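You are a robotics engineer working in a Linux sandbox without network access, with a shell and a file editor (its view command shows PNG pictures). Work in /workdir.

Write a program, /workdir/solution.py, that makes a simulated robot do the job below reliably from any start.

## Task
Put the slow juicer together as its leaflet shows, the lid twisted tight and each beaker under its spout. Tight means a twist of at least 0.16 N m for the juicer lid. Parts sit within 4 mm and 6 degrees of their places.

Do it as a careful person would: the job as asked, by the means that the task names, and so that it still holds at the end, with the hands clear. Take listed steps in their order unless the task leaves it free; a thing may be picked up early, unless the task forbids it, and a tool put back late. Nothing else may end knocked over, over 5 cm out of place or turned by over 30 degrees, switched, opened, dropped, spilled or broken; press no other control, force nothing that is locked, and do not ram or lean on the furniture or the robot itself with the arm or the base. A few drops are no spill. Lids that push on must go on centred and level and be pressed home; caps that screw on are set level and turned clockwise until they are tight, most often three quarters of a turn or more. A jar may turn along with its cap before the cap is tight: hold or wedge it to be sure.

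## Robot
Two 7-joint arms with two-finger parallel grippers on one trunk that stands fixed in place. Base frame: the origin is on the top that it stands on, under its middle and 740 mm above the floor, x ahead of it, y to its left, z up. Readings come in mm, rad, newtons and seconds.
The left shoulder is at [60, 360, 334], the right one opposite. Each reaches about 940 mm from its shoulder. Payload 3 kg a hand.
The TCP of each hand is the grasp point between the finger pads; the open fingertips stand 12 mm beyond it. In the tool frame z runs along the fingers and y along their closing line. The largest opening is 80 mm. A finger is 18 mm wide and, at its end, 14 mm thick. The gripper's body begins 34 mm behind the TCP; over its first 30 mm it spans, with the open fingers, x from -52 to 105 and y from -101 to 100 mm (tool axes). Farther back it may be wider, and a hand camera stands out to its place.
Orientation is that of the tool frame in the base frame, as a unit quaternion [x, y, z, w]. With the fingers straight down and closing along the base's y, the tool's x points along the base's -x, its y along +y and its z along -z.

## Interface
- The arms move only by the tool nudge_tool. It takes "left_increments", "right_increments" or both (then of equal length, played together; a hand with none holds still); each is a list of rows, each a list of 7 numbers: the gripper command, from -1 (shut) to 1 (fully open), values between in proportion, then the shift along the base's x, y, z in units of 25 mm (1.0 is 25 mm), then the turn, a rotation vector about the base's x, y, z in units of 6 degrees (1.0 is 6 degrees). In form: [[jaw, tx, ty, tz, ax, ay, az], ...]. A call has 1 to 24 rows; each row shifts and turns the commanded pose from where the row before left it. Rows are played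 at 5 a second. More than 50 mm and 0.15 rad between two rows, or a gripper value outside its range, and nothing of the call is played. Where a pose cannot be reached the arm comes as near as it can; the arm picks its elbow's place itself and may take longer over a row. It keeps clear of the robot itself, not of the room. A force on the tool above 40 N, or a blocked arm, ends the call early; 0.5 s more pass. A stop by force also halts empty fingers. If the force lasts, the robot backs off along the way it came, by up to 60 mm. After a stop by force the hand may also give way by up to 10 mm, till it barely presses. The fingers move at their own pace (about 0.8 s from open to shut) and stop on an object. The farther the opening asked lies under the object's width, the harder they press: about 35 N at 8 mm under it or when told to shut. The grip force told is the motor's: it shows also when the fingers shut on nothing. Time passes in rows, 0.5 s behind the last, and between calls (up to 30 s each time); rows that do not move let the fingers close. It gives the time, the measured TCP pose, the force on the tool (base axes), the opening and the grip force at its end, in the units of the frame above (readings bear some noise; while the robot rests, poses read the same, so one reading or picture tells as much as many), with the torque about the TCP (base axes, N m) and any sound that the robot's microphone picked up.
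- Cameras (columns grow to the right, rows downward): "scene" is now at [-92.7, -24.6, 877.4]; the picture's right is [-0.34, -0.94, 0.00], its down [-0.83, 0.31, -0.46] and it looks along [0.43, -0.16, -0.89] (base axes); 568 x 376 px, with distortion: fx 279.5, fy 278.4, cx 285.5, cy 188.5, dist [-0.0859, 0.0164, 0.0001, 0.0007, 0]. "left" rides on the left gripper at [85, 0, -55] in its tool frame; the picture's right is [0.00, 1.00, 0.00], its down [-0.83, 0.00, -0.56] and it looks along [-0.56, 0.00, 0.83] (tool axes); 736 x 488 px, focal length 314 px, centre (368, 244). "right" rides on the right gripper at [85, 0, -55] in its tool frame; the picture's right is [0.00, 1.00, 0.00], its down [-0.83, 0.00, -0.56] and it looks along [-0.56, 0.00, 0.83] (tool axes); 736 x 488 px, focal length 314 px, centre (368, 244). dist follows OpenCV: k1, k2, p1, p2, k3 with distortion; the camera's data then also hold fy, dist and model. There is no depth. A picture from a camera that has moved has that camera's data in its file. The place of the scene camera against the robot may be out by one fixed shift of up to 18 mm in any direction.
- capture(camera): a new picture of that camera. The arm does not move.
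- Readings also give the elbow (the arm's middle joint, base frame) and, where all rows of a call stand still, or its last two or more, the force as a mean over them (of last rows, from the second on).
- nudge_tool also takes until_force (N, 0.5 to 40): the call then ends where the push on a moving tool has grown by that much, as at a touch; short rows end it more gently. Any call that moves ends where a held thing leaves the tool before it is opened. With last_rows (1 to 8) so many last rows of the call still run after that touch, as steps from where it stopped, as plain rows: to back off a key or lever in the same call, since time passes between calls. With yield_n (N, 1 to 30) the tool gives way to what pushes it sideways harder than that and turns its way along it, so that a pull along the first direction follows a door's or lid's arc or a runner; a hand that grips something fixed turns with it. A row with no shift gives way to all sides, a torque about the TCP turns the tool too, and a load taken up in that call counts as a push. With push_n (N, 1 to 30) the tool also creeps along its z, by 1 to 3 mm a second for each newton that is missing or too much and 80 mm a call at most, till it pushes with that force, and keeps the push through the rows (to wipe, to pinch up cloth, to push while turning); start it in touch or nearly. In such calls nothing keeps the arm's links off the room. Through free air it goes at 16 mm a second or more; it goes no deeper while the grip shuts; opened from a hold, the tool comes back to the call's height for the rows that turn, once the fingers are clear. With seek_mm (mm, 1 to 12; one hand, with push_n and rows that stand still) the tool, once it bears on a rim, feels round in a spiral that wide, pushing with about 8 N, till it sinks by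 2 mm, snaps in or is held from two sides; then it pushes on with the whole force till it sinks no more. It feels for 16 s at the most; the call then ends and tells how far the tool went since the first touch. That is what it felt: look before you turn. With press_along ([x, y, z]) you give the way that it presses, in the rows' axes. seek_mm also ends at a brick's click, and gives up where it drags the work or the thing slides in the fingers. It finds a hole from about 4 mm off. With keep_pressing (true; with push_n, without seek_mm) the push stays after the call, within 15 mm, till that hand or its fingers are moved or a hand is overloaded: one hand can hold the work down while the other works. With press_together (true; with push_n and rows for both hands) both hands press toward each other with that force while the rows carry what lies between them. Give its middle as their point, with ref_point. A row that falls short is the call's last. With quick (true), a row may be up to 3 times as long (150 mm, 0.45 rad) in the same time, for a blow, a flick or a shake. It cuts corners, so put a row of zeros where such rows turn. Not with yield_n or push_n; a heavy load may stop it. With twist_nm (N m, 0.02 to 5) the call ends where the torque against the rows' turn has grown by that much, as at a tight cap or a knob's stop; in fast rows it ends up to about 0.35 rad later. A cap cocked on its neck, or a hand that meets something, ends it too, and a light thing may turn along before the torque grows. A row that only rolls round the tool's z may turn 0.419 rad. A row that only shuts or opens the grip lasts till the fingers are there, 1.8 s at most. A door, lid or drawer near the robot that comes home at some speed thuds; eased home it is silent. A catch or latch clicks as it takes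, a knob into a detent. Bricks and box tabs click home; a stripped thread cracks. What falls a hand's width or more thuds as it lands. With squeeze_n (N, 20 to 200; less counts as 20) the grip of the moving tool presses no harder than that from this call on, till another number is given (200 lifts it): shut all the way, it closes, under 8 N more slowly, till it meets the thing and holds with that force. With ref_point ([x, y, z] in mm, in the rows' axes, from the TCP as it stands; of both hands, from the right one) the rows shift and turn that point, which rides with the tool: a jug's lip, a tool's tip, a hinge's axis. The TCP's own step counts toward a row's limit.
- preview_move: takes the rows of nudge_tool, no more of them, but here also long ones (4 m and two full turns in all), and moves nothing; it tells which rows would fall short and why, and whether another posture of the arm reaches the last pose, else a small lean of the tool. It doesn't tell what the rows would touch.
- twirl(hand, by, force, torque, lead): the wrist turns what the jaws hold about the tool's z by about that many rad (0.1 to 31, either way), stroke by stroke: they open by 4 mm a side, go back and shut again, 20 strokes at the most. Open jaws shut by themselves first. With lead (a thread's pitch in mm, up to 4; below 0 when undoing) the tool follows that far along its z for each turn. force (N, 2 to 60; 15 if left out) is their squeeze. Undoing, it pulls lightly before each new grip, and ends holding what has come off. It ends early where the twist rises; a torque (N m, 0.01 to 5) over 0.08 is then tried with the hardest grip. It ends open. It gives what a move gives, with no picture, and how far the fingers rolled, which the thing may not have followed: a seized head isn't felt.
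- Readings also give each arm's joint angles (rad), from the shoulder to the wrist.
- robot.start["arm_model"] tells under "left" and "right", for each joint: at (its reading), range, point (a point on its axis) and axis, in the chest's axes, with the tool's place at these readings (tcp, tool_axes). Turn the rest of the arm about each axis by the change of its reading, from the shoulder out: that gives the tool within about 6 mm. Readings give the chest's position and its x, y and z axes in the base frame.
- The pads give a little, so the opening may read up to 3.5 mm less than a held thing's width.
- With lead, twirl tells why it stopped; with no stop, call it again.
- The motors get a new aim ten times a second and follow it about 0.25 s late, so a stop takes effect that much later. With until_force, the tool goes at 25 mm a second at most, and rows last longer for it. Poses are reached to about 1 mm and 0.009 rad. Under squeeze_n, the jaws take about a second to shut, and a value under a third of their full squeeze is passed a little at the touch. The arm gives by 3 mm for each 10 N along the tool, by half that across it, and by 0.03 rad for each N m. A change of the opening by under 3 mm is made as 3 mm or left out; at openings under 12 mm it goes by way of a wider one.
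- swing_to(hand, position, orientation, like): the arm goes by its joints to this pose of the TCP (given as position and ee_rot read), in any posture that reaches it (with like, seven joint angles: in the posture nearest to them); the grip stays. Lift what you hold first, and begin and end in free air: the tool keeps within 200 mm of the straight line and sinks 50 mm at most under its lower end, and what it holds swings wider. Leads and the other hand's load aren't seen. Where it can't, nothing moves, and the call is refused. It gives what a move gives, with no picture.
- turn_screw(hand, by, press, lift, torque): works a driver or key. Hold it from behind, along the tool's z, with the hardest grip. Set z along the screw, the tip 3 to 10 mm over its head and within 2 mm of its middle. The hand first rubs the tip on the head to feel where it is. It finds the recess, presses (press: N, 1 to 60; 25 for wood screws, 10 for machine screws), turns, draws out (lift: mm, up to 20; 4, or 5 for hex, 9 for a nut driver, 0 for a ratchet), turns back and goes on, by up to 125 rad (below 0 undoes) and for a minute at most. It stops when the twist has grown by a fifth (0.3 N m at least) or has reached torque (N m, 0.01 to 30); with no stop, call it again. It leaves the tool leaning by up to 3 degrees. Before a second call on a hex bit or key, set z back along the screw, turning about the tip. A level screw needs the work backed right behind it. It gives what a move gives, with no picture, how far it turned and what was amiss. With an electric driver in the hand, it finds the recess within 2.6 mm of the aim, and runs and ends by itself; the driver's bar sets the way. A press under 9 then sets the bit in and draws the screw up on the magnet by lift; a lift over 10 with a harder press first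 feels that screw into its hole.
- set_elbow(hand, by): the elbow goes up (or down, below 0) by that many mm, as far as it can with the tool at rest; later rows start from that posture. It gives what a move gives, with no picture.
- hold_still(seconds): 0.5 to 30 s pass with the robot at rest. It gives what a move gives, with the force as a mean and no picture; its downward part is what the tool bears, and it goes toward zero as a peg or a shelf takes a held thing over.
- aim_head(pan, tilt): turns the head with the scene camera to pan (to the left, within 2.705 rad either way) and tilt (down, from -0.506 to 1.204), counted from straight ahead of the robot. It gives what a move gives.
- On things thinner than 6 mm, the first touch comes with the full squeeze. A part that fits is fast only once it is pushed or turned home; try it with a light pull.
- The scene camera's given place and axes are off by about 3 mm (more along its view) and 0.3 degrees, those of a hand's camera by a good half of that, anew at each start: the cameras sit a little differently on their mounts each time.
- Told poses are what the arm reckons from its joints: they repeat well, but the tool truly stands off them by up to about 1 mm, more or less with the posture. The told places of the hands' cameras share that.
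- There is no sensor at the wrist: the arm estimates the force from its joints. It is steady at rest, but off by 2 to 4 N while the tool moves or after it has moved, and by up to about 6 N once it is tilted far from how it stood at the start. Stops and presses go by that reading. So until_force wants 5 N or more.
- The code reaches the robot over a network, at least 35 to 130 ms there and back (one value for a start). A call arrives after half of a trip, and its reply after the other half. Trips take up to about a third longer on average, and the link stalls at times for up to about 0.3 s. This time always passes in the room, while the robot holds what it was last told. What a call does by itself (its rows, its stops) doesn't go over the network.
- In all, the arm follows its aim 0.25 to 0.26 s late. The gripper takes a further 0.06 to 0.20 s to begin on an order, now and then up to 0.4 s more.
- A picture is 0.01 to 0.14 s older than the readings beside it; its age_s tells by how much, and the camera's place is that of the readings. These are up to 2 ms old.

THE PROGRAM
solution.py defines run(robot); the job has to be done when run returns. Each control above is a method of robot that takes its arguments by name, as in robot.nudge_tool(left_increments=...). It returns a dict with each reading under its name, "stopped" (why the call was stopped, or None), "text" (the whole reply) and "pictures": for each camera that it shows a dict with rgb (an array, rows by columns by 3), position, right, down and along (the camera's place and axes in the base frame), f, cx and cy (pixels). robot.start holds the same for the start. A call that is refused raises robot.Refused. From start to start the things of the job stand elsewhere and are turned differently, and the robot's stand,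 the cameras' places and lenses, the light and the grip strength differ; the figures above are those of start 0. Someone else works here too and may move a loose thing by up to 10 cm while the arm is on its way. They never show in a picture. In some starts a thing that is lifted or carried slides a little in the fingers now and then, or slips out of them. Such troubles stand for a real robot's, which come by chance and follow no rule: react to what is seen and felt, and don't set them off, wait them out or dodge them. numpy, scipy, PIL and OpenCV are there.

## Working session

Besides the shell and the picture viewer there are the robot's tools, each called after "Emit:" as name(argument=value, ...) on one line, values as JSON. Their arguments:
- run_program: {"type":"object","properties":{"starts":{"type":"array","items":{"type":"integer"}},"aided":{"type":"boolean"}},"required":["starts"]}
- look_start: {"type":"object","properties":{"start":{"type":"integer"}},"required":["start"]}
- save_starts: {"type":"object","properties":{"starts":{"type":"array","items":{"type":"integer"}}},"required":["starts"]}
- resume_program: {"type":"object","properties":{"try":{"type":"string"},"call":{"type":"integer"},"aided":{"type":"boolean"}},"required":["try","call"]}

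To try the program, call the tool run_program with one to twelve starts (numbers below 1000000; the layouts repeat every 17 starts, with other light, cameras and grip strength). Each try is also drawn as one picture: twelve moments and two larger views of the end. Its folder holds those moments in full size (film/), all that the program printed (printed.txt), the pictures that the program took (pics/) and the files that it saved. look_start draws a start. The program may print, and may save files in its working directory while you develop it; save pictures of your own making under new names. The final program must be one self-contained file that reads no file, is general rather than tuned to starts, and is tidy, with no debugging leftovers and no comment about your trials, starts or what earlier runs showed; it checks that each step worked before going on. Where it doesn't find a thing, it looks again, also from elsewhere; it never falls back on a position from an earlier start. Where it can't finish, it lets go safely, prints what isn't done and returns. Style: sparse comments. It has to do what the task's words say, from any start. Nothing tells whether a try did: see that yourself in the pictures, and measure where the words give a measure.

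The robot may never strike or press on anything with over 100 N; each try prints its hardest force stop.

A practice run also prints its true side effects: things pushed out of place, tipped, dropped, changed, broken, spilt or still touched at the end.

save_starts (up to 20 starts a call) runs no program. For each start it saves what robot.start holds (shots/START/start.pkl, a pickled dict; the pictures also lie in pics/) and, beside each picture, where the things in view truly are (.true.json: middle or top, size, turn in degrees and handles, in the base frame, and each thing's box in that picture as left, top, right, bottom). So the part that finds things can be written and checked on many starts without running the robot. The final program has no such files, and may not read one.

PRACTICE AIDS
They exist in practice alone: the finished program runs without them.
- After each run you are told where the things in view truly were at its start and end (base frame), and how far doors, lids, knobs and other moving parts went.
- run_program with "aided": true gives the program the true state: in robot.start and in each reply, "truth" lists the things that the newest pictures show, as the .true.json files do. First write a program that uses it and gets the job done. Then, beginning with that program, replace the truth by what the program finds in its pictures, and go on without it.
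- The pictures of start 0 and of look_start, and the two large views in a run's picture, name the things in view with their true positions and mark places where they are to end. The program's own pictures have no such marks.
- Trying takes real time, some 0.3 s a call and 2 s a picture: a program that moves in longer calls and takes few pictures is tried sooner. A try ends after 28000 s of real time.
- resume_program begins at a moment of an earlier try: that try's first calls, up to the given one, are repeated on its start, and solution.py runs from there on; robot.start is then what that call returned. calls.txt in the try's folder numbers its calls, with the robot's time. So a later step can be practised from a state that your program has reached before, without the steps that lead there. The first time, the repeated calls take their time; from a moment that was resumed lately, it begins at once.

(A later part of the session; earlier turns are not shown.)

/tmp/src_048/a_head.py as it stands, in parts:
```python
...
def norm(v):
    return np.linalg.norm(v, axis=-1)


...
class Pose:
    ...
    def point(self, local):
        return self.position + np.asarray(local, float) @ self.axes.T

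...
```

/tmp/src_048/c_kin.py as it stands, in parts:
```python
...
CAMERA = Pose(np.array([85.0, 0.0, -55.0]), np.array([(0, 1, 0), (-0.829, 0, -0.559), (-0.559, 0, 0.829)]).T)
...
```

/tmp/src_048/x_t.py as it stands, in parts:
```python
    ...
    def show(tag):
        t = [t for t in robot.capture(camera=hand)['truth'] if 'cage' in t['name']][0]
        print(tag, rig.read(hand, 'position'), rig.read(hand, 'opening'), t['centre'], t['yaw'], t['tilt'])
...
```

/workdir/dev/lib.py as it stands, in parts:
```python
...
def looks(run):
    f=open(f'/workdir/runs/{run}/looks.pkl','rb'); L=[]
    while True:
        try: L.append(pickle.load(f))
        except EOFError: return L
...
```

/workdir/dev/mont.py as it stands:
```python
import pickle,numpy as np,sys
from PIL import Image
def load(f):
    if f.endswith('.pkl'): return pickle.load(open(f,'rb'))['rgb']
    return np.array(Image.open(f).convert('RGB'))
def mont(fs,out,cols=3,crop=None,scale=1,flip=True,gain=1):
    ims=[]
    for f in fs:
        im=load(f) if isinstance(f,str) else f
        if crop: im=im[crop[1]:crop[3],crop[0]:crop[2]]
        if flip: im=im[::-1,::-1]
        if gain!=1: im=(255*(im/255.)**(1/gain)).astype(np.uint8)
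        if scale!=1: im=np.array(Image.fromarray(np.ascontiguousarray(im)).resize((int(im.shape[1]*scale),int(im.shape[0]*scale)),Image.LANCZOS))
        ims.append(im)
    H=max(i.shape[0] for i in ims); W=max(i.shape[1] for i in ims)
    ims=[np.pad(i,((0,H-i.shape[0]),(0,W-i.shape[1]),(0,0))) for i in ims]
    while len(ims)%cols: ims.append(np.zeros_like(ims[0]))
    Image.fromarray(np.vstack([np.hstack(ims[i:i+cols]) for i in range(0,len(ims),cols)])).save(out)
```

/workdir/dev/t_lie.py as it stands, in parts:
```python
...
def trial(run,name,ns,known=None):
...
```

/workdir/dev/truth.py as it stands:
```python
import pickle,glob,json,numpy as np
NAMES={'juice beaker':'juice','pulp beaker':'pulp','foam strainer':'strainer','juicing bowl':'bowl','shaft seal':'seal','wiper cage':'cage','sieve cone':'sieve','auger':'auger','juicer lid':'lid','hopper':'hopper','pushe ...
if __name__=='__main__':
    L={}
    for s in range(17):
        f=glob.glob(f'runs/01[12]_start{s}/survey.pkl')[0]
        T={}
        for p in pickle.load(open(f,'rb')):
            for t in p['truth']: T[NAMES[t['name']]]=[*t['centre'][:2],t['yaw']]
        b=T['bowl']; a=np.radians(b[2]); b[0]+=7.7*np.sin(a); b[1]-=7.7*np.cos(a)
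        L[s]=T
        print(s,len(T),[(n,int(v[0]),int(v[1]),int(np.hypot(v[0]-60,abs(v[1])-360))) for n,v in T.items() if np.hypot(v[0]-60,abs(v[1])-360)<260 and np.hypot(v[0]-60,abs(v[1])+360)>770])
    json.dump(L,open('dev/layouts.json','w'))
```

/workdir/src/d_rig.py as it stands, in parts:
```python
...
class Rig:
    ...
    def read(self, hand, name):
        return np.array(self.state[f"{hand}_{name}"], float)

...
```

```bash
cd /workdir && for s in 0 5 9 12; do echo == $s; grep -v "survey\|spot base\|calibr" runs/057_start$s/debug.txt | cut -c1-150 | grep -v " stands "; done
```

```text
== 0
  19 spot strainer err [0.2 0.2 0. ] 0.85
  20 spot strainer err [ 0.8 -0.2 -0. ] 0.79
closed across 7.6 8.7 24.2
TOPPLED strainer 21 85 [([218.0, -48.0, 12.0], 0)]
  22 spot strainer err [ 0.3 -0.4 -0. ] 0.78
  23 spot strainer err [ 0.4 -0.7 -0. ] 0.79
closed across 58.8 57.4 21.3
TOPPLED strainer 24 85 [([523.0, -324.0, 12.0], 0)]
  25 spot strainer err [-0.2  0.1 -0. ] 0.81
  26 spot strainer err [-0.5 -0.  -0. ] 0.83
closed across 58.8 58.8 22.0
TOPPLED strainer 27 70 [([688.0, -215.0, 12.0], 180)]
TROUBLE strainer toppled by the harness
offer strainer 180.0 [ 687.5 -215.1    0. ] 0.0 0.65
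offer strainer None [ 681.6 -217.9   -0. ] -0.0 0.48
  29 found strainer err [-0.5 -0.1  0. ] tilt 180 True
TROUBLE strainer no grip on it is clear
offer strainer 180.0 [ 687.8 -214.8    0. ] -0.0 0.72
offer strainer None [ 685.2 -215.6   -0. ] 0.0 0.52
  31 found strainer err [-0.2  0.2  0. ] tilt 180 True
TROUBLE strainer no grip on it is clear
offer strainer 180.0 [ 687.8 -214.7    0. ] -0.0 0.72
offer strainer None [ 685.5 -215.7   -0. ] 0.0 0.53
  33 found strainer err [-0.2  0.3  0. ] tilt 180 True
TROUBLE strainer no grip on it is clear
offer strainer 180.0 [ 687.5 -214.4    0. ] -0.0 0.72
offer strainer None [ 685.4 -215.6   -0. ] 0.0 0.52
  35 found strainer err [-0.5  0.6  0. ] tilt 180 True
TROUBLE strainer no grip on it is clear
offer strainer 180.0 [ 687.9 -214.8    0. ] -0.0 0.71
offer strainer None [ 685.9 -216.1   -0. ] 0.0 0.51
  37 found strainer err [-0.1  0.2  0. ] tilt 180 True
TROUBLE strainer no grip on it is clear
offer strainer 180.0 [ 687.7 -214.7    0. ] -0.0 0.72
offer strainer None [ 685.4 -215.4   -0. ] 0.0 0.51
  39 found strainer err [-0.3  0.3  0. ] tilt 180 True
TROUBLE strainer no grip on it is clear
offer strainer 180.0 [ 687.7 -214.5    0. ] -0.0 0.72
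offer strainer None [ 685.5 -215.4   -0. ] 0.0 0.52
  41 found strainer err [-0.3  0.5  0. ] tilt 180 True
FAILED strainer the strainer could not be put in its place
  42 spot sieve err [-0.2 -0.6 -0. ] 0.72
  43 spot sieve err [-0.1 -1.  -0. ] 0.67
closed inside 53.5 53.8 0.3
TOPPLED sieve 44 55 [([94.0, -1.0, 39.0], 77)]
TROUBLE sieve toppled by the harness
offer sieve 76.5 [93.4 -2.3  0. ] 72.52 0.53
  46 found sieve err [-0.6 -1.3 -4. ] yaw 130.52 tilt 77 True
PLAN sieve right 0 41.5 4.63 [  9.   28.4 140. ] [ 540. -254.    0.] 451.7
  47 spot sieve err [-0.  -0.7 -4. ] yaw 130.75 tilt 77 0.68
  48 spot sieve err [-0.4 -0.7 -4. ] yaw 130.68 tilt 77 0.61
closed inside 53.5 54.0 0.1
  50 hold sieve err [-0.2 -0.3 -3.8] yaw 131.66 tilt 77 0.63 [ 0.3 -0.1 -0.8]
  51 hold sieve err [-0.4  0.1 -0.4] 0.58 [-1.  -0.2 -0.6]
put down sieve 0.45
  51 RECOVERED sieve err [  -1.3   -0.1 -140. ] 529.7
  52 spot hopper err [-0.2 -0.4 -0. ] 0.77
  53 spot hopper err [-0.4 -0.5 -0. ] 0.67
closed inside 8.8 8.7 0.1
TOPPLED hopper 54 45 [([116.0, 58.0, 18.0], 0)]
  55 spot hopper err [-0.1  0.1  0. ] 0.8
  56 spot hopper err [ 0.3 -0.5 -0. ] 0.68
  58 spot hopper err [ 0.3 -0.5 -0. ] 0.08
  59 spot hopper err [-0.1 -0.1  0. ] 0.82
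  60 spot hopper err [ 0.1 -0.5  0. ] 0.68
  62 spot hopper err [ 0.1 -0.5  0. ] 0.08
  63 spot hopper err [-0.3 -0.3  0. ] 0.82
  64 spot hopper err [-0.  -0.4  0. ] 0.71
  66 spot hopper err [-0.  -0.4  0. ] 0.1
harness hopper KeyError(Part(name='hopper', bodies=(Body(section=((22.9, 0.4), (26, 0.4), (26, 16), (41.7, 36), (38.7, 36.4), (25.3, 19.1), (19, 18.5)
       [0., 1., 0.],
       [0., 0., 1.]])),), posts=((0, 0, 42, 36),), patch=('black', 39, 35), seat=(0, 0, 216), grips=(Grip(kind='inside', height=22, width=8.8, spare=9
       [ 0.,  1., -0.],
       [-0.,  0.,  1.]]))))
TROUBLE hopper toppled by the harness
offer hopper 180.0 [116.1  57.9  -0. ] 0.0 0.46
offer hopper 66.0 [276.4 241.2   0. ] -5.35 0.25
offer hopper None [116.1  57.6  -0. ] 0.0 0.78
  68 found hopper err [ 0.1 -0.4 -0. ] False
  68 RECOVERED hopper err [ 0.1 -0.4 -0. ] 665.1
== 5
  19 spot strainer err [-0.9 -0.2 -0. ] 0.8
  20 spot strainer err [-0.8  0.6 -0. ] 0.82
closed across 58.8 58.5 24.3
TOPPLED strainer 21 70 [([599.0, -196.0, 12.0], 180)]
TROUBLE strainer toppled by the harness
offer strainer 180.0 [ 598.3 -196.1    0. ] -0.0 0.7
offer strainer None [ 593.7 -194.7   -0. ] 0.0 0.53
  23 found strainer err [-0.7 -0.1  0. ] tilt 180 True
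PLAN strainer left 0 -32.0 2.04 [  0.   0. 140.] [ 600. -126.    0.] 165.6
  24 spot strainer err [-0.6 -0.   0. ] tilt 180 0.47
  25 spot strainer err [-0.  -0.5  0. ] tilt 180 0.52
closed across 42 42.0 22.7
  27 hold strainer err [-0.6 -0.2  0.3] tilt 180 0.36 [ 0.6  0.1 -5.3]
  28 hold strainer err [ -0.6   0.7 -26.9] yaw -87.83 tilt 78 0.44 [-0.2  0.1  1.1]
put down strainer -3.22
offer strainer 180.0 [ 590.3 -113.6    0. ] -0.0 0.69
offer strainer None [ 590.2 -116.     0. ] -0.0 0.83
  30 found strainer err [ 0.2 -0.   0. ] False
  30 RECOVERED strainer err [ 0.2 -0.   0. ] 250.8
  31 spot sieve err [-0.  -0.3 -0. ] 0.76
  32 spot sieve err [ 0.3 -0.4 -0. ] 0.65
closed inside 53.5 54.0 0.0
STOP nudge_tool {'until_force': 10} [[0.5625, 0.0, 0.0, -0.1435205508496847, 0.9259731659353272, -0.9259731657437258, 4.151302785448803e-10]] stopped 
STOP nudge_tool {} [[-1.0, 0.0, 0.0, 1.3333333333333335, 0.0, 0.0, 0.0]] stopped in row 2 (right hand): the arm was blocked (forearm on something outs
TOPPLED sieve 33 55 [([334.0, -261.0, 35.0], 180)]
TROUBLE sieve toppled by the harness
offer sieve 180.0 [ 334.1 -261.5   -0. ] -0.0 0.67
  35 found sieve err [ 0.1 -0.5 -0. ] tilt 180 True
PLAN sieve right 0 -38.0 0.48 [  0.   0. 140.] [ 390. -126.    0.] 302.5
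  36 spot sieve err [-0.6 -0.9 -0. ] tilt 180 0.72
  37 spot sieve err [-1. -1.  0.] tilt 180 0.63
closed across 63.5 63.2 22.4
  39 hold sieve err [-0.7 -0.6  0.6] tilt 180 0.51 [1.1 0.8 0.4]
  40 hold sieve err [-0.4  0.2 -4.4] yaw -109.61 tilt 77 lean 0.44 0.52 [-0.4 -0.6 -0.6]
put down sieve -1.59
offer sieve None [ 368.5 -141.6    0. ] -0.0 0.29
  45 found sieve err [-20.5 -14.6  -4. ] tilt 77 False
  45 RECOVERED sieve err [-20.5 -14.6  -4. ] tilt 77 408.1
  46 spot hopper err [-0.3 -1.   0. ] 0.79
  47 spot hopper err [ 0.1 -1.1  0. ] 0.62
closed inside 8.8 9.5 0.0
TOPPLED hopper 48 55 [([414.0, -396.0, 18.0], 0)]
  49 spot hopper err [ 0.2 -0.9  0. ] 0.76
  50 spot hopper err [ 0.4 -1.2  0. ] 0.63
stopped on the way down [-0.8 -0.4  4. ]
  51 spot hopper err [ 0.2 -1.1  0. ] 0.68
closed inside 8.8 9.5 0.2
STOP nudge_tool {} [[-1.0, 0.0, 0.0, 1.3333333333333335, 0.0, 0.0, 0.0]] stopped in row 3 (right hand): the arm was blocked (forearm on something outs
TOPPLED hopper 52 45 [([439.0, -327.0, 18.0], 0)]
  53 spot hopper err [-0.  -0.1  0. ] 0.66
  53 spot sieve err [-20.5 -14.6  -4. ] tilt 77 0.16
  54 spot hopper err [-0.  -0.1  0. ] 0.63
closed inside 8.8 8.5 0.0
TOPPLED hopper 55 45 [([300.0, -376.0, 18.0], 0)]
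  56 spot hopper err [-0.3 -0.2 -0. ] 0.71
  57 spot hopper err [-0.1 -0.1 -0. ] 0.57
closed inside 8.8 9.0 0.1
TOPPLED hopper 58 35 [([297.0, -375.0, 32.0], 67)]
TROUBLE hopper toppled by the harness
offer hopper 66.0 [ 297.7 -376.    -0. ] -143.82 0.62
offer hopper None [209.7 -60.1  -0. ] 0.0 0.22
  60 found hopper err [  0.7  -1.  -14. ] yaw -101.82 tilt 67 True
PLAN hopper right 1 33.58 0.56 [ 27.    4.6 140. ] [ 210. -216.    0.] 648.5
  61 spot hopper err [ -0.4  -1.  -14. ] yaw -102.05 tilt 67 0.59
  62 spot hopper err [ -0.3  -0.4 -14. ] yaw -101.98 tilt 67 0.6
closed across 52 50.5 25.4
  64 hold hopper err [ -0.5  -1.  -12.1] yaw -103.21 tilt 65 0.48 [-4.3 -2.7  1.1]
  65 hold hopper err [ -0.6  -1.1 -12.8] yaw -102.91 tilt 65 lean 0.31 0.47 [ 0.1 -0.3  0.4]
put down hopper 0.87
offer hopper 66.0 [ 202.8 -210.3   -0. ] -139.77 0.58
  67 found hopper err [ -1.2   0.7 -13. ] yaw -110.77 tilt 67 True
PLAN hopper right 1 34.0 0.68 [ 19.2  16.3 140. ] [ 330. -306.    0.] 697.1
  68 spot hopper err [ -0.8  -0.5 -13. ] yaw -111.2 tilt 67 0.53
  69 spot hopper err [  0.   0. -13.] yaw -110.5 tilt 67 0.51
closed across 52 52.0 24.3
  71 hold hopper err [ -0.1  -0.1 -12.8] yaw -110.63 tilt 67 0.47 [-3.6 -2.9 -0.5]
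  72 hold hopper err [  0.2  -0.3 -13. ] yaw -110.12 tilt 67 0.48 [ 0.3 -0.4 -0.1]
  72 spot sieve err [-20.5 -14.6  -4. ] tilt 77 0.19
put down hopper -0.85
offer hopper 66.0 [ 329.8 -306.2   -0. ] 149.23 0.6
  74 found hopper err [ -0.2  -0.2 -13. ] yaw -111.77 tilt 67 True
PLAN hopper left 0 36.0 2.65 [-22.7  13.5 140. ] [ 210. -216.    0.] 746.4
  75 spot hopper err [  0.1   0.7 -13. ] yaw -111.63 tilt 67 0.6
  75 spot sieve err [-20.5 -14.6  -4. ] tilt 77 0.14
  76 spot hopper err [ -0.2   0.7 -13. ] yaw -111.37 tilt 67 0.46
closed inside 8.8 10.5 0.0
  78 hold hopper err [  0.3   0.7 -12.5] yaw -110.2 tilt 68 0.66 [ 0.6 -0.7  0.1]
  79 hold hopper err [-0.2  0.8 -0. ] tilt 3 lean 2.97 0.76 [-0.9 -0.1 -1. ]
put down hopper 2.5
  79 RECOVERED hopper err [  -1.2    0.1 -139. ] tilt 3 829.9
== 9
  19 spot strainer err [-0.   0.5 -0. ] 0.8
MOVED strainer [252.  244.5  -0. ] [246.8 187.6   0. ] 0.79
  20 spot strainer err [ 0.7  0.6 -0. ] 0.79
  21 spot strainer err [ 0.6  0.5 -0. ] 0.78
  22 spot strainer err [ 0.7  0.1 -0. ] 0.85
closed across 58.8 59.3 25.7
TOPPLED strainer 23 70 [([247.0, 158.0, 12.0], 0)]
  24 spot strainer err [ 0.2  0.5 -0. ] 0.82
  25 spot strainer err [ 0.6 -0.3 -0. ] 0.83
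closed across 58.8 59.3 25.8
TOPPLED strainer 26 85 [([529.0, -239.0, 12.0], 0)]
  27 spot strainer err [ 0.2 -0.2 -0. ] 0.81
  28 spot strainer err [ 0.1 -0.4 -0. ] 0.82
closed across 58.8 58.0 26.1
TOPPLED strainer 29 85 [([268.0, 76.0, 12.0], 180)]
TROUBLE strainer toppled by the harness
offer strainer 180.0 [268.   76.1   0. ] 0.0 0.74
offer strainer None [266.  79.  -0.] -0.0 0.58
  31 found strainer err [0.  0.1 0. ] tilt 180 True
PLAN strainer right 0 -32.0 2.28 [  0.   0. 140.] [ 510. -174.    0.] 272.9
  32 spot strainer err [ 0.6 -0.7  0. ] tilt 180 0.46
  33 spot strainer err [ 0.9 -1.   0. ] tilt 180 0.5
closed across 42 41.9 24.3
  35 hold strainer err [-0.4  0.6  1.1] tilt 180 0.42 [-2.   1.6 -5.6]
  36 hold strainer err [  0.5  -0.8 -26.7] yaw -100.3 tilt 79 lean 0.49 0.48 [ 0.1  0.8 -0. ]
put down strainer -3.52
offer strainer 180.0 [ 509.7 -192.3    0. ] 0.0 0.7
offer strainer None [ 508.3 -192.7   -0. ] 0.0 0.83
  38 found strainer err [ 0.3  0.3 -0. ] False
  38 RECOVERED strainer err [ 0.3  0.3 -0. ] 370.9
  39 spot sieve err [0.1 0.2 0. ] 0.67
  40 spot sieve err [ 0.1 -0.2 -0. ] 0.7
closed inside 53.5 53.8 0.0
TOPPLED sieve 41 45 [([444.0, -342.0, 35.0], 0)]
  42 spot sieve err [-0.2  0.2 -0. ] 0.79
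  43 spot sieve err [ 0.1  0.3 -0. ] 0.71
closed inside 53.5 53.0 0.2
TOPPLED sieve 44 45 [([197.0, -154.0, 35.0], 0)]
  45 spot sieve err [-0.3 -0.4 -0. ] 0.72
  46 spot sieve err [ 0.2 -0.6 -0. ] 0.62
closed inside 53.5 53.6 0.1
TOPPLED sieve 47 55 [([46.0, -114.0, 39.0], 77)]
TROUBLE sieve toppled by the harness
offer sieve 76.5 [  46.  -114.2   -0. ] -151.93 0.64
  49 found sieve err [-0.  -0.2 -4. ] yaw 96.07 tilt 77 True
PLAN sieve left 0 48.5 3.86 [-29.7 -15.9 140. ] [ 180. -114.    0.] 564.6
posture differs left [ 0.7 -1.1  0.2  1.   0.8  1.9 -0. ] [ 1.6 -0.6  0.9  1.  -0.5  1.8  0.5]
posture differs left [ 0.4 -0.9  1.3  1.5  0.2  1.7 -0.7] [ 0.5 -0.6  1.4  1.5 -0.   1.6 -0.5]
way barred left [  14.5 -131.    48.1]
TROUBLE sieve the arm found no way to it
PLAN sieve left 0 48.5 6.86 [-29.7 -15.9 140. ] [ 180. -114.    0.] 586.9
way barred left [  14.5 -131.    48.1]
TROUBLE sieve the arm found no way to it
PLAN sieve left 0 48.5 9.86 [-29.7 -15.9 140. ] [ 180. -114.    0.] 589.3
way barred left [  14.5 -131.    48.1]
TROUBLE sieve the arm found no way to it
PLAN sieve left 0 48.5 12.86 [-29.7 -15.9 140. ] [ 180. -114.    0.] 591.7
way barred left [  14.5 -131.    48.1]
TROUBLE sieve the arm found no way to it
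PLAN sieve left 0 48.5 15.86 [-29.7 -15.9 140. ] [ 180. -114.    0.] 594.2
way barred left [  14.5 -131.    48.1]
TROUBLE sieve the arm found no way to it
PLAN sieve left 0 48.5 18.86 [-29.7 -15.9 140. ] [ 180. -114.    0.] 596.5
way barred left [  14.5 -131.    48.1]
TROUBLE sieve the arm found no way to it
PLAN sieve left 0 48.5 21.86 [-29.7 -15.9 140. ] [ 180. -114.    0.] 599.1
way barred left [  14.5 -131.    48.1]
TROUBLE sieve the arm found no way to it
PLAN sieve left 0 48.5 24.86 [-29.7 -15.9 140. ] [ 180. -114.    0.] 601.5
way barred left [  14.5 -131.    48.1]
TROUBLE sieve the arm found no way to it
PLAN sieve left 0 48.5 27.86 [-29.7 -15.9 140. ] [ 180. -114.    0.] 604.0
way barred left [  14.5 -131.    48.1]
TROUBLE sieve the arm found no way to it
PLAN sieve left 0 48.5 30.86 [-29.7 -15.9 140. ] [ 180. -114.    0.] 606.5
way barred left [  14.5 -131.    48.1]
TROUBLE sieve the arm found no way to it
PLAN sieve left 0 48.5 33.86 [-29.7 -15.9 140. ] [ 180. -114.    0.] 609.0
way barred left [  14.5 -131.    48.1]
TROUBLE sieve the arm found no way to it
PLAN sieve left 0 48.5 36.86 [-29.7 -15.9 140. ] [ 180. -114.    0.] 611.4
way barred left [  14.5 -131.    48.1]
TROUBLE sieve the arm found no way to it
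FAILED sieve the sieve could not be put in its place
posture differs left [ 0.6 -1.6  1.1  1.8  0.4  1.7 -1. ] [ 0.8 -1.1  1.4  1.8 -0.1  1.6 -0.6]
posture differs left [ 1.  -1.3  0.9  1.6  0.1  1.4 -0.5] [ 1.1 -1.1  1.   1.6 -0.1  1.4 -0.3]
  50 spot hopper err [ 0.1 -0.4  0. ] 0.72
  51 spot hopper err [ 0.4 -0.5 -0. ] 0.56
closed inside 8.8 8.6 0.0
TOPPLED hopper 52 35 [([362.0, -207.0, 18.0], 0)]
  53 spot hopper err [-0.5  0.1 -0. ] 0.78
  54 spot hopper err [-0.6 -0.2  0. ] 0.62
closed inside 8.8 8.6 0.0
TOPPLED hopper 55 45 [([257.0, -135.0, 18.0], 0)]
  56 spot hopper err [ 0.1 -0.6  0. ] 0.74
  57 spot hopper err [ 0.4 -0.7  0. ] 0.55
closed inside 8.8 9.4 0.1
TOPPLED hopper 58 35 [([212.0, -74.0, 18.0], 0)]
  59 spot hopper err [-0.4 -0.3  0. ] 0.74
  60 spot hopper err [-0.1 -0.7 -0. ] 0.58
closed inside 8.8 9.1 0.0
TOPPLED hopper 61 45 [([228.0, -105.0, 18.0], 0)]
TROUBLE hopper toppled by the harness
offer hopper 180.0 [ 227.6 -105.7   -0. ] 0.0 0.41
offer hopper None [ 227.5 -105.3   -0. ] 0.0 0.68
  63 found hopper err [-0.5 -0.3 -0. ] False
  63 RECOVERED hopper err [-0.5 -0.3 -0. ] 811.1
== 12
  19 spot strainer err [ 1.1 -0.   0. ] 0.85
  20 spot strainer err [ 1.7 -0.8 -0. ] 0.8
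closed across 58.8 57.2 22.8
TOPPLED strainer 21 85 [([553.0, -298.0, 12.0], 0)]
  22 spot strainer err [-0.4 -0.6 -0. ] 0.82
  23 spot strainer err [-1.  -1.4 -0. ] 0.79
closed across 58.8 58.9 21.9
TOPPLED strainer 24 70 [([306.0, 199.0, 12.0], 180)]
TROUBLE strainer toppled by the harness
offer strainer 180.0 [304.8 198.3  -0. ] 0.0 0.56
offer strainer None [295.7 198.3  -0. ] -0.0 0.4
  26 found strainer err [-1.2 -0.7 -0. ] tilt 180 True
PLAN strainer right 0 -32.0 3.64 [  0.   0. 140.] [ 570. -258.    0.] 202.7
  27 spot strainer err [-0.7  0.1 -0. ] tilt 180 0.47
  28 spot strainer err [ 0.3 -0.1 -0. ] tilt 180 0.46
closed across 42 38.9 18.0
  30 hold strainer err [ 0.4 -0.  -0.2] tilt 177 lean 2.03 0.42 [-2.  -2.5 -1.2]
  31 hold strainer err [  1.5  -2.7 -25.7] yaw 105.18 tilt 82 lean 2.56 0.54 [ 0.3 -1.6  0.2]
put down strainer -3.76
offer strainer 180.0 [ 571.1 -279.3    0. ] 0.0 0.73
offer strainer None [ 569.9 -280.4   -0. ] -0.0 0.83
  33 found strainer err [ 0.9  1.6 -0. ] False
  33 RECOVERED strainer err [ 0.9  1.6 -0. ] 285.9
  34 spot sieve err [ 0.3 -0.1 -0. ] 0.75
  35 spot sieve err [ 0.5 -0.5 -0. ] 0.61
closed inside 53.5 53.6 0.2
TOPPLED sieve 36 45 [([178.0, 37.0, 35.0], 0)]
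  37 spot sieve err [ 0.3  0.2 -0. ] 0.66
  38 spot sieve err [ 0.3  0.  -0. ] 0.69
closed inside 53.5 53.6 0.0
TOPPLED sieve 39 55 [([235.0, -164.0, 35.0], 0)]
  40 spot sieve err [ 1.1  0.5 -0. ] 0.74
  41 spot sieve err [ 1.1  0.4 -0. ] 0.65
closed inside 53.5 52.9 0.1
TOPPLED sieve 42 55 [([193.0, 128.0, 35.0], 0)]
  43 spot sieve err [ 0.3  1.  -0. ] 0.73
  44 spot sieve err [ 1.1  0.3 -0. ] 0.64
closed inside 53.5 53.8 0.1
TOPPLED sieve 45 45 [([128.0, 185.0, 39.0], 77)]
TROUBLE sieve toppled by the harness
offer sieve 76.5 [129.  185.5   0. ] -136.51 0.59
  47 found sieve err [ 1.   0.5 -4. ] yaw 61.49 tilt 77 True
PLAN sieve left 0 32.79 4.87 [-31.7 -11.2 140. ] [ 180. -198.    0.] 507.6
posture differs left [ 0.5 -0.9  0.   1.5 -0.7  2.5 -0.7] [ 1.  -0.9  0.1  1.4 -0.8  2.7 -0.3]
  48 spot sieve err [ 2.3 -0.3 -4. ] yaw 61.3 tilt 77 0.69
  49 spot sieve err [ 1.9 -0.8 -4. ] yaw 61.55 tilt 77 0.6
closed inside 53.5 53.5 0.1
  51 hold sieve err [ 1.4 -0.8 -2.7] yaw 57.15 tilt 77 0.63 [ 0.5 -1.   0.6]
posture differs left [ 0.8 -1.6  0.3  2.8  0.7  1.7  0.7] [ 1.  -1.6  0.3  2.8  0.6  1.6  0.8]
  52 hold sieve err [-0.7 -0.9  0.7] tilt 1 lean 1.55 0.67 [-1.6 -0.3  1.3]
put down sieve -0.07
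  52 RECOVERED sieve err [  -0.4   -2.1 -140. ] tilt 1 642.6
  53 spot hopper err [-0.9 -0.4 -0. ] 0.75
MOVED hopper [ 550.1 -589.4   -0. ] [ 517.7 -635.4    0. ] 0.45
  54 spot hopper err [-1.2  0.4 -0. ] 0.45
  55 spot hopper err [-0.7 -0.8 -0. ] 0.72
  56 spot hopper err [-1.4 -0.8 -0. ] 0.58
closed inside 8.8 8.5 0.0
TOPPLED hopper 57 45 [([670.0, -321.0, 18.0], 0)]
  58 spot hopper err [-0.7 -0.8 -0. ] 0.74
  59 spot hopper err [-1.6 -1.2 -0. ] 0.5
closed inside 8.8 8.8 0.1
TOPPLED hopper 60 35 [([622.0, -502.0, 18.0], 0)]
  61 spot hopper err [-0.7 -0.5 -0. ] 0.77
  62 spot hopper err [-1.8 -0.4 -0. ] 0.57
closed inside 8.8 8.5 0.0
STOP nudge_tool {'until_force': 10} [[-0.5549999999999999, 0.0, 0.0, -0.04220195438624539, -0.3235238063505537, 1.20740728286873, -1.0120787776076744e
TOPPLED hopper 63 45 [([513.0, -439.0, 18.0], 180)]
TROUBLE hopper toppled by the harness
offer hopper 180.0 [ 512.5 -438.7   -0. ] -0.0 0.62
offer hopper 66.0 [ 521.8 -441.7    0. ] -8.24 0.25
offer hopper None [ 374.  -291.4   -0. ] 0.0 0.29
  65 found hopper err [-0.5  0.3 -0. ] tilt 180 True
PLAN hopper right 0 -30.0 0.71 [  0.   0. 140.] [ 600. -498.    0.] 787.2
  66 spot hopper err [-0.6  0.5 -0. ] tilt 180 0.75
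  67 spot hopper err [-0.  -0.1 -0. ] tilt 180 0.69
closed across 52 52.2 22.4
  69 hold hopper err [ 0.1 -0.1 -0.4] tilt 180 0.72 [-0.3 -0.5 -1.1]
  70 hold hopper err [ -0.8  -0.2 -21.2] yaw 6.2 tilt 82 0.81 [-0.1  0.5  0.5]
put down hopper -3.34
offer hopper 66.0 [ 634.  -491.5   -0. ] -65.47 0.65
offer hopper None [ 377.  -307.9    0. ] -0.0 0.39
  72 found hopper err [  1.   -0.5 -14. ] yaw 79.53 tilt 67 True
PLAN hopper right 0 27.88 2.42 [  0.7 -30.3 140. ] [180. 252.   0.] 860.1
  73 spot hopper err [  0.4   0.4 -14. ] yaw 80.04 tilt 67 0.64
  74 spot hopper err [  0.1   0.  -14. ] yaw 79.79 tilt 67 0.63
closed inside 8.8 9.2 0.1
  76 hold hopper err [ -0.    1.1 -13.5] yaw 81.83 tilt 67 lean 1.3 0.79 [ 1.6  1.2 -0.3]
  77 hold hopper err [1.5 0.7 0.4] tilt 1 0.63 [-0.7  0.7  0.2]
put down hopper 0.49
  77 RECOVERED hopper err [   1.6    1.4 -140. ] tilt 1 927.0
```

```bash
cd /workdir && cat dev/show.py; cat dev/t_lie.py; python dev/show.py 057_start5 41,42,43,44,45,40 0,0,736,488 3; cp /tmp/show.png /tmp/show5.png; python dev/show.py 057_start0 56,57,58,62 0,0,736,488 2
```

```text
import sys; sys.path.insert(0,'/workdir/dev')
from lib import *
from PIL import Image
run=sys.argv[1]; ns=[int(a) for a in sys.argv[2].split(',')]; box=[int(a) for a in sys.argv[3].split(',')] if len(sys.argv)>3 else [0,0,736,488]
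F=picfiles(run); cols=int(sys.argv[4]) if len(sys.argv)>4 else 3; W=1500//cols; H=int(W*(box[3]-box[1])/(box[2]-box[0]))
ims=[]
for n in ns:
    im=np.array(Image.open(F[n-1]).convert('RGB').crop(box).resize((W,H),Image.BICUBIC)); cv2.putText(im,str(n),(5,22),0,.7,(255,255,0),2); ims.append(im)
while len(ims)%cols: ims.append(ims[0]*0)
Image.fromarray(np.vstack([np.hstack(ims[i:i+cols]) for i in range(0,len(ims),cols)])).save('/tmp/show.png')
exec(open('/workdir/dev/lib.py').read()); exec(open('/workdir/src/h_scene.py').read())
def debug(*a):
  if a[0]!='lying' or a[-1][0][0]>9: print('    ',*[round(float(v), 2) if isinstance(v, float) else v for v in a])
class R: pass
IM=[]
def trial(run,name,ns,known=None):
    LS=runlenses(run); L=looks(run); P=juicer_parts(); rig=R(); rig.room=Room(); measure_room([runview(run,n,LS[n]) for n in range(1,11)],rig.room)
    sc=Scene(rig,P)
    for l in L[:ns[-1]]:
        for n in P:
            T=truepose(l['truth'],n)
            if T is not None: P[n].pose=T
    truth=[t for l in L[:ns[-1]] for t in l['truth'] if NAMES.get(t['name'])==name][-1]
    for n,p in P.items():
        if p.pose is not None and p.pose.tilt>20: p.pose=None
        elif n!='base' and p.pose.position[2]>3: sc.fitted[p]=P['base'].pose.inverse@p.pose
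    vs=[runview(run,n,LS[n]) for n in ns]; t=time.time()
    print(run,name,ns,truth['centre'],truth['yaw'],truth['tilt'])
    ok=sc.pick_out(vs,P[name],vs[0].camera.point(400*np.array([0,-.24,.97]))); p=P[name]
    if ok: print('  =>',bool(p.lying),p.pose.position,round(p.pose.yaw/DEG),[round(float(presence(v,p,p.pose,sc.around(p))),2) for v in vs],round(time.time()-t,1))
    else: print('  => none')
    if ok and p.lying: IM.append(overlay(vs[0],shown_edges(vs[0],p,p.pose,spacing=5)[0],size=250))
if __name__=='__main__':
  for a in [('041_start26','auger',(72,73)),('041_start26','auger',(73,74)),('041_start26','auger',(75,77)),('043_start0','pusher',(22,23)),('043_start0','pulp',(28,29)),('043_start0','pulp',(29,30)),('043_start0','juice',(34,35)),('043_start0','juice',(35,36)),
          ('043_start5','pusher',(24,25)),('043_start5','pulp',(30,31)),('043_start5','juice',(36,37)),('043_start0','juice',(28,29)),('043_start5','auger',(24,25)),('043_start0','auger',(28,29)),('043_start5','pulp',(24,25))]: trial(*a)
  from PIL import Image
  while len(IM)%6: IM.append(IM[0]*0)
  Image.fromarray(np.vstack([np.hstack(IM[i:i+6]) for i in range(0,len(IM),6)])).save('/tmp/show.png')
```

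View /tmp/show5.png

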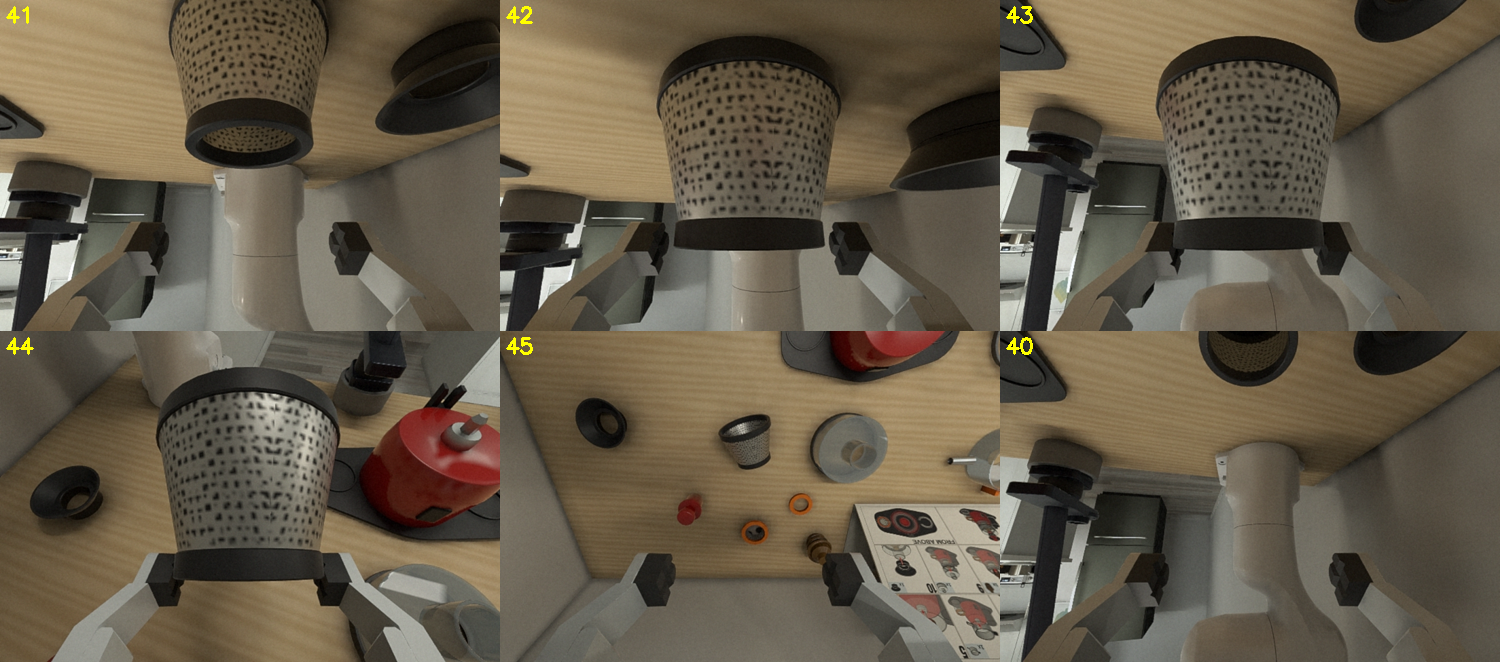

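View /tmp/show.png

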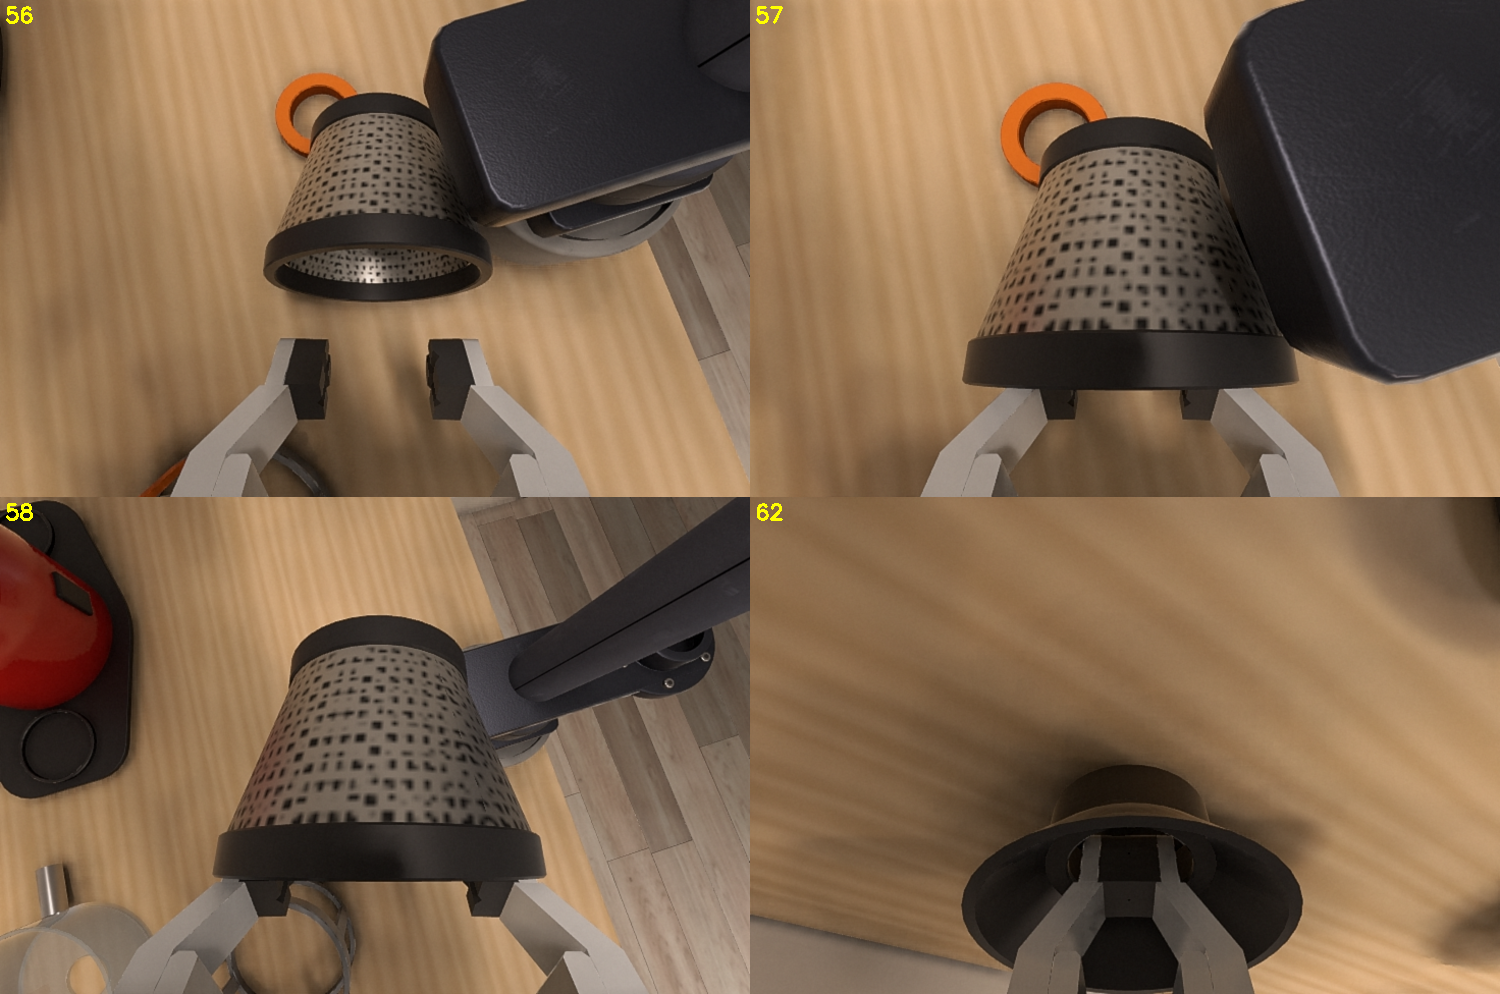

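```bash
cd /workdir && grep -n "def picfiles" -A8 dev/lib.py; grep -n "def runview" -A12 dev/lib.py; python dev/show.py 057_start5 45,46,47,48,49 0,0,736,488 3; cp /tmp/show.png /tmp/show5.png; python dev/show.py 057_start0 66,67,68,72 0,0,736,488 4; python -c "
from PIL import Image
a=Image.open('/tmp/show5.png'); b=Image.open('/tmp/show.png'); c=Image.new('RGB',(1500,a.height+b.height)); c.paste(a,(0,0)); c.paste(b,(0,a.height)); c.save('/tmp/show.png')"
```

```text
49:def picfiles(run):
50-    return [f for f in sorted(glob.glob(f"/workdir/runs/{run}/pics/*.png"),key=lambda f:int(os.path.basename(f).split("_")[0])) if not os.path.basename(f).startswith('000')]
51-def runview(run,n,lens=None):
52-    """n: the picture's number in debug.txt"""
53-    from PIL import Image
54-    L=looks(run)[n-1]; f=picfiles(run)[n-1]; j=json.load(open(f[:-4]+'.json'))
55-    j=j.get('camera',j); j['rgb']=np.array(Image.open(f).convert('RGB')); h=L['hand']; st=L['state']; o=other_hand(h)
56-    sph=np.vstack([MAST,arm_spheres(h,np.array(st[f'{h}_joint angles']))[:np.sum(LINKS[:,0]<5)],arm_spheres(o,np.array(st[f'{o}_joint angles']))])
57-    v=View(j,lens or Lens(wood=np.array([.2,.3,0])),st[f'{h}_opening'],sph); v.hand=h; v.raw=j['rgb']; v.state=st
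51:def runview(run,n,lens=None):
52-    """n: the picture's number in debug.txt"""
53-    from PIL import Image
54-    L=looks(run)[n-1]; f=picfiles(run)[n-1]; j=json.load(open(f[:-4]+'.json'))
55-    j=j.get('camera',j); j['rgb']=np.array(Image.open(f).convert('RGB')); h=L['hand']; st=L['state']; o=other_hand(h)
56-    sph=np.vstack([MAST,arm_spheres(h,np.array(st[f'{h}_joint angles']))[:np.sum(LINKS[:,0]<5)],arm_spheres(o,np.array(st[f'{o}_joint angles']))])
57-    v=View(j,lens or Lens(wood=np.array([.2,.3,0])),st[f'{h}_opening'],sph); v.hand=h; v.raw=j['rgb']; v.state=st
58-    v.tool=Pose(np.array(st[f'{h}_position']),Rotation.from_quat(st[f'{h}_ee_rot']).as_matrix()); v.truth=L.get('truth'); v.file=f
59-    return v
60-def runlenses(run):
61-    import re
62-    out={}; L=looks(run)
63-    for l in open(f'/workdir/runs/{run}/debug.txt'):
```

View /tmp/show.png

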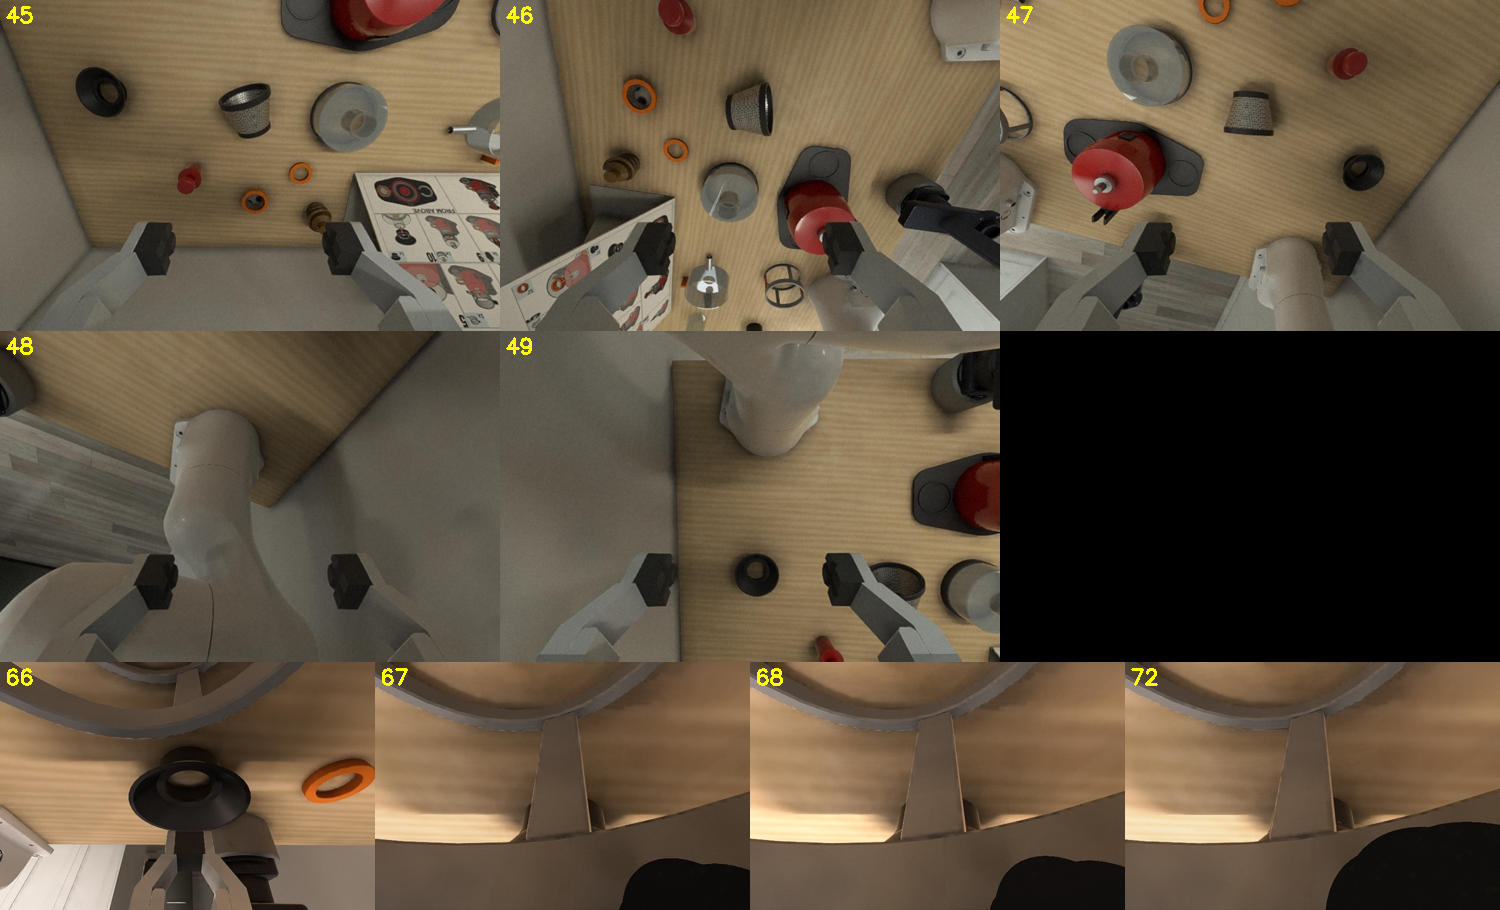

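```bash
cd /workdir && python - <<'E'
s=open('dev/lib.py').read()
old=s[s.index('def picfiles'):s.index('def runview')]
new='''import functools
@functools.lru_cache(None)
def picfiles(run):
    F=[f for f in sorted(glob.glob(f"/workdir/runs/{run}/pics/*.png"),key=lambda f:int(os.path.basename(f).split("_")[0])) if not os.path.basename(f).startswith('000')]
    out=[]; it=iter(F)
    for L in looks(run):
        h=L['hand']; st=L['state']; c=Pose(np.array(st[f'{h}_position']),Rotation.from_quat(st[f'{h}_ee_rot']).as_matrix()).point(CAMERA.position)
        for f in it:
            j=json.load(open(f[:-4]+'.json')); j=j.get('camera',j)
            if h in os.path.basename(f) and norm(j['position']-c)<6: out.append(f); break
    return out
'''
open('dev/lib.py','w').write(s.replace(old,new))
E
cat > dev/t_lie2.py <<'E'
import sys; _m=__name__; __name__='lib'
exec(open('/workdir/dev/t_lie.py').read()); __name__=_m
for a in eval(sys.argv[1]): trial(*a)
E
OMP_NUM_THREADS=1 python dev/t_lie2.py "[('057_start5','sieve',(41,42)),('057_start5','sieve',(41,42,43)),('057_start5','sieve',(44,45))]"
```

```text
057_start5 sieve (41, 42) [389.0, -127.0, 39.0] -56.0 77
  => none
057_start5 sieve (41, 42, 43) [389.0, -127.0, 39.0] -56.0 77
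  => none
057_start5 sieve (44, 45) [389.0, -127.0, 39.0] -56.0 77
     offer sieve None [ 368.7 -141.3    0. ] 0.0 0.29
  => False [ 368.7 -141.3    0. ] 0 [0.0, 0.35] 5.0
```

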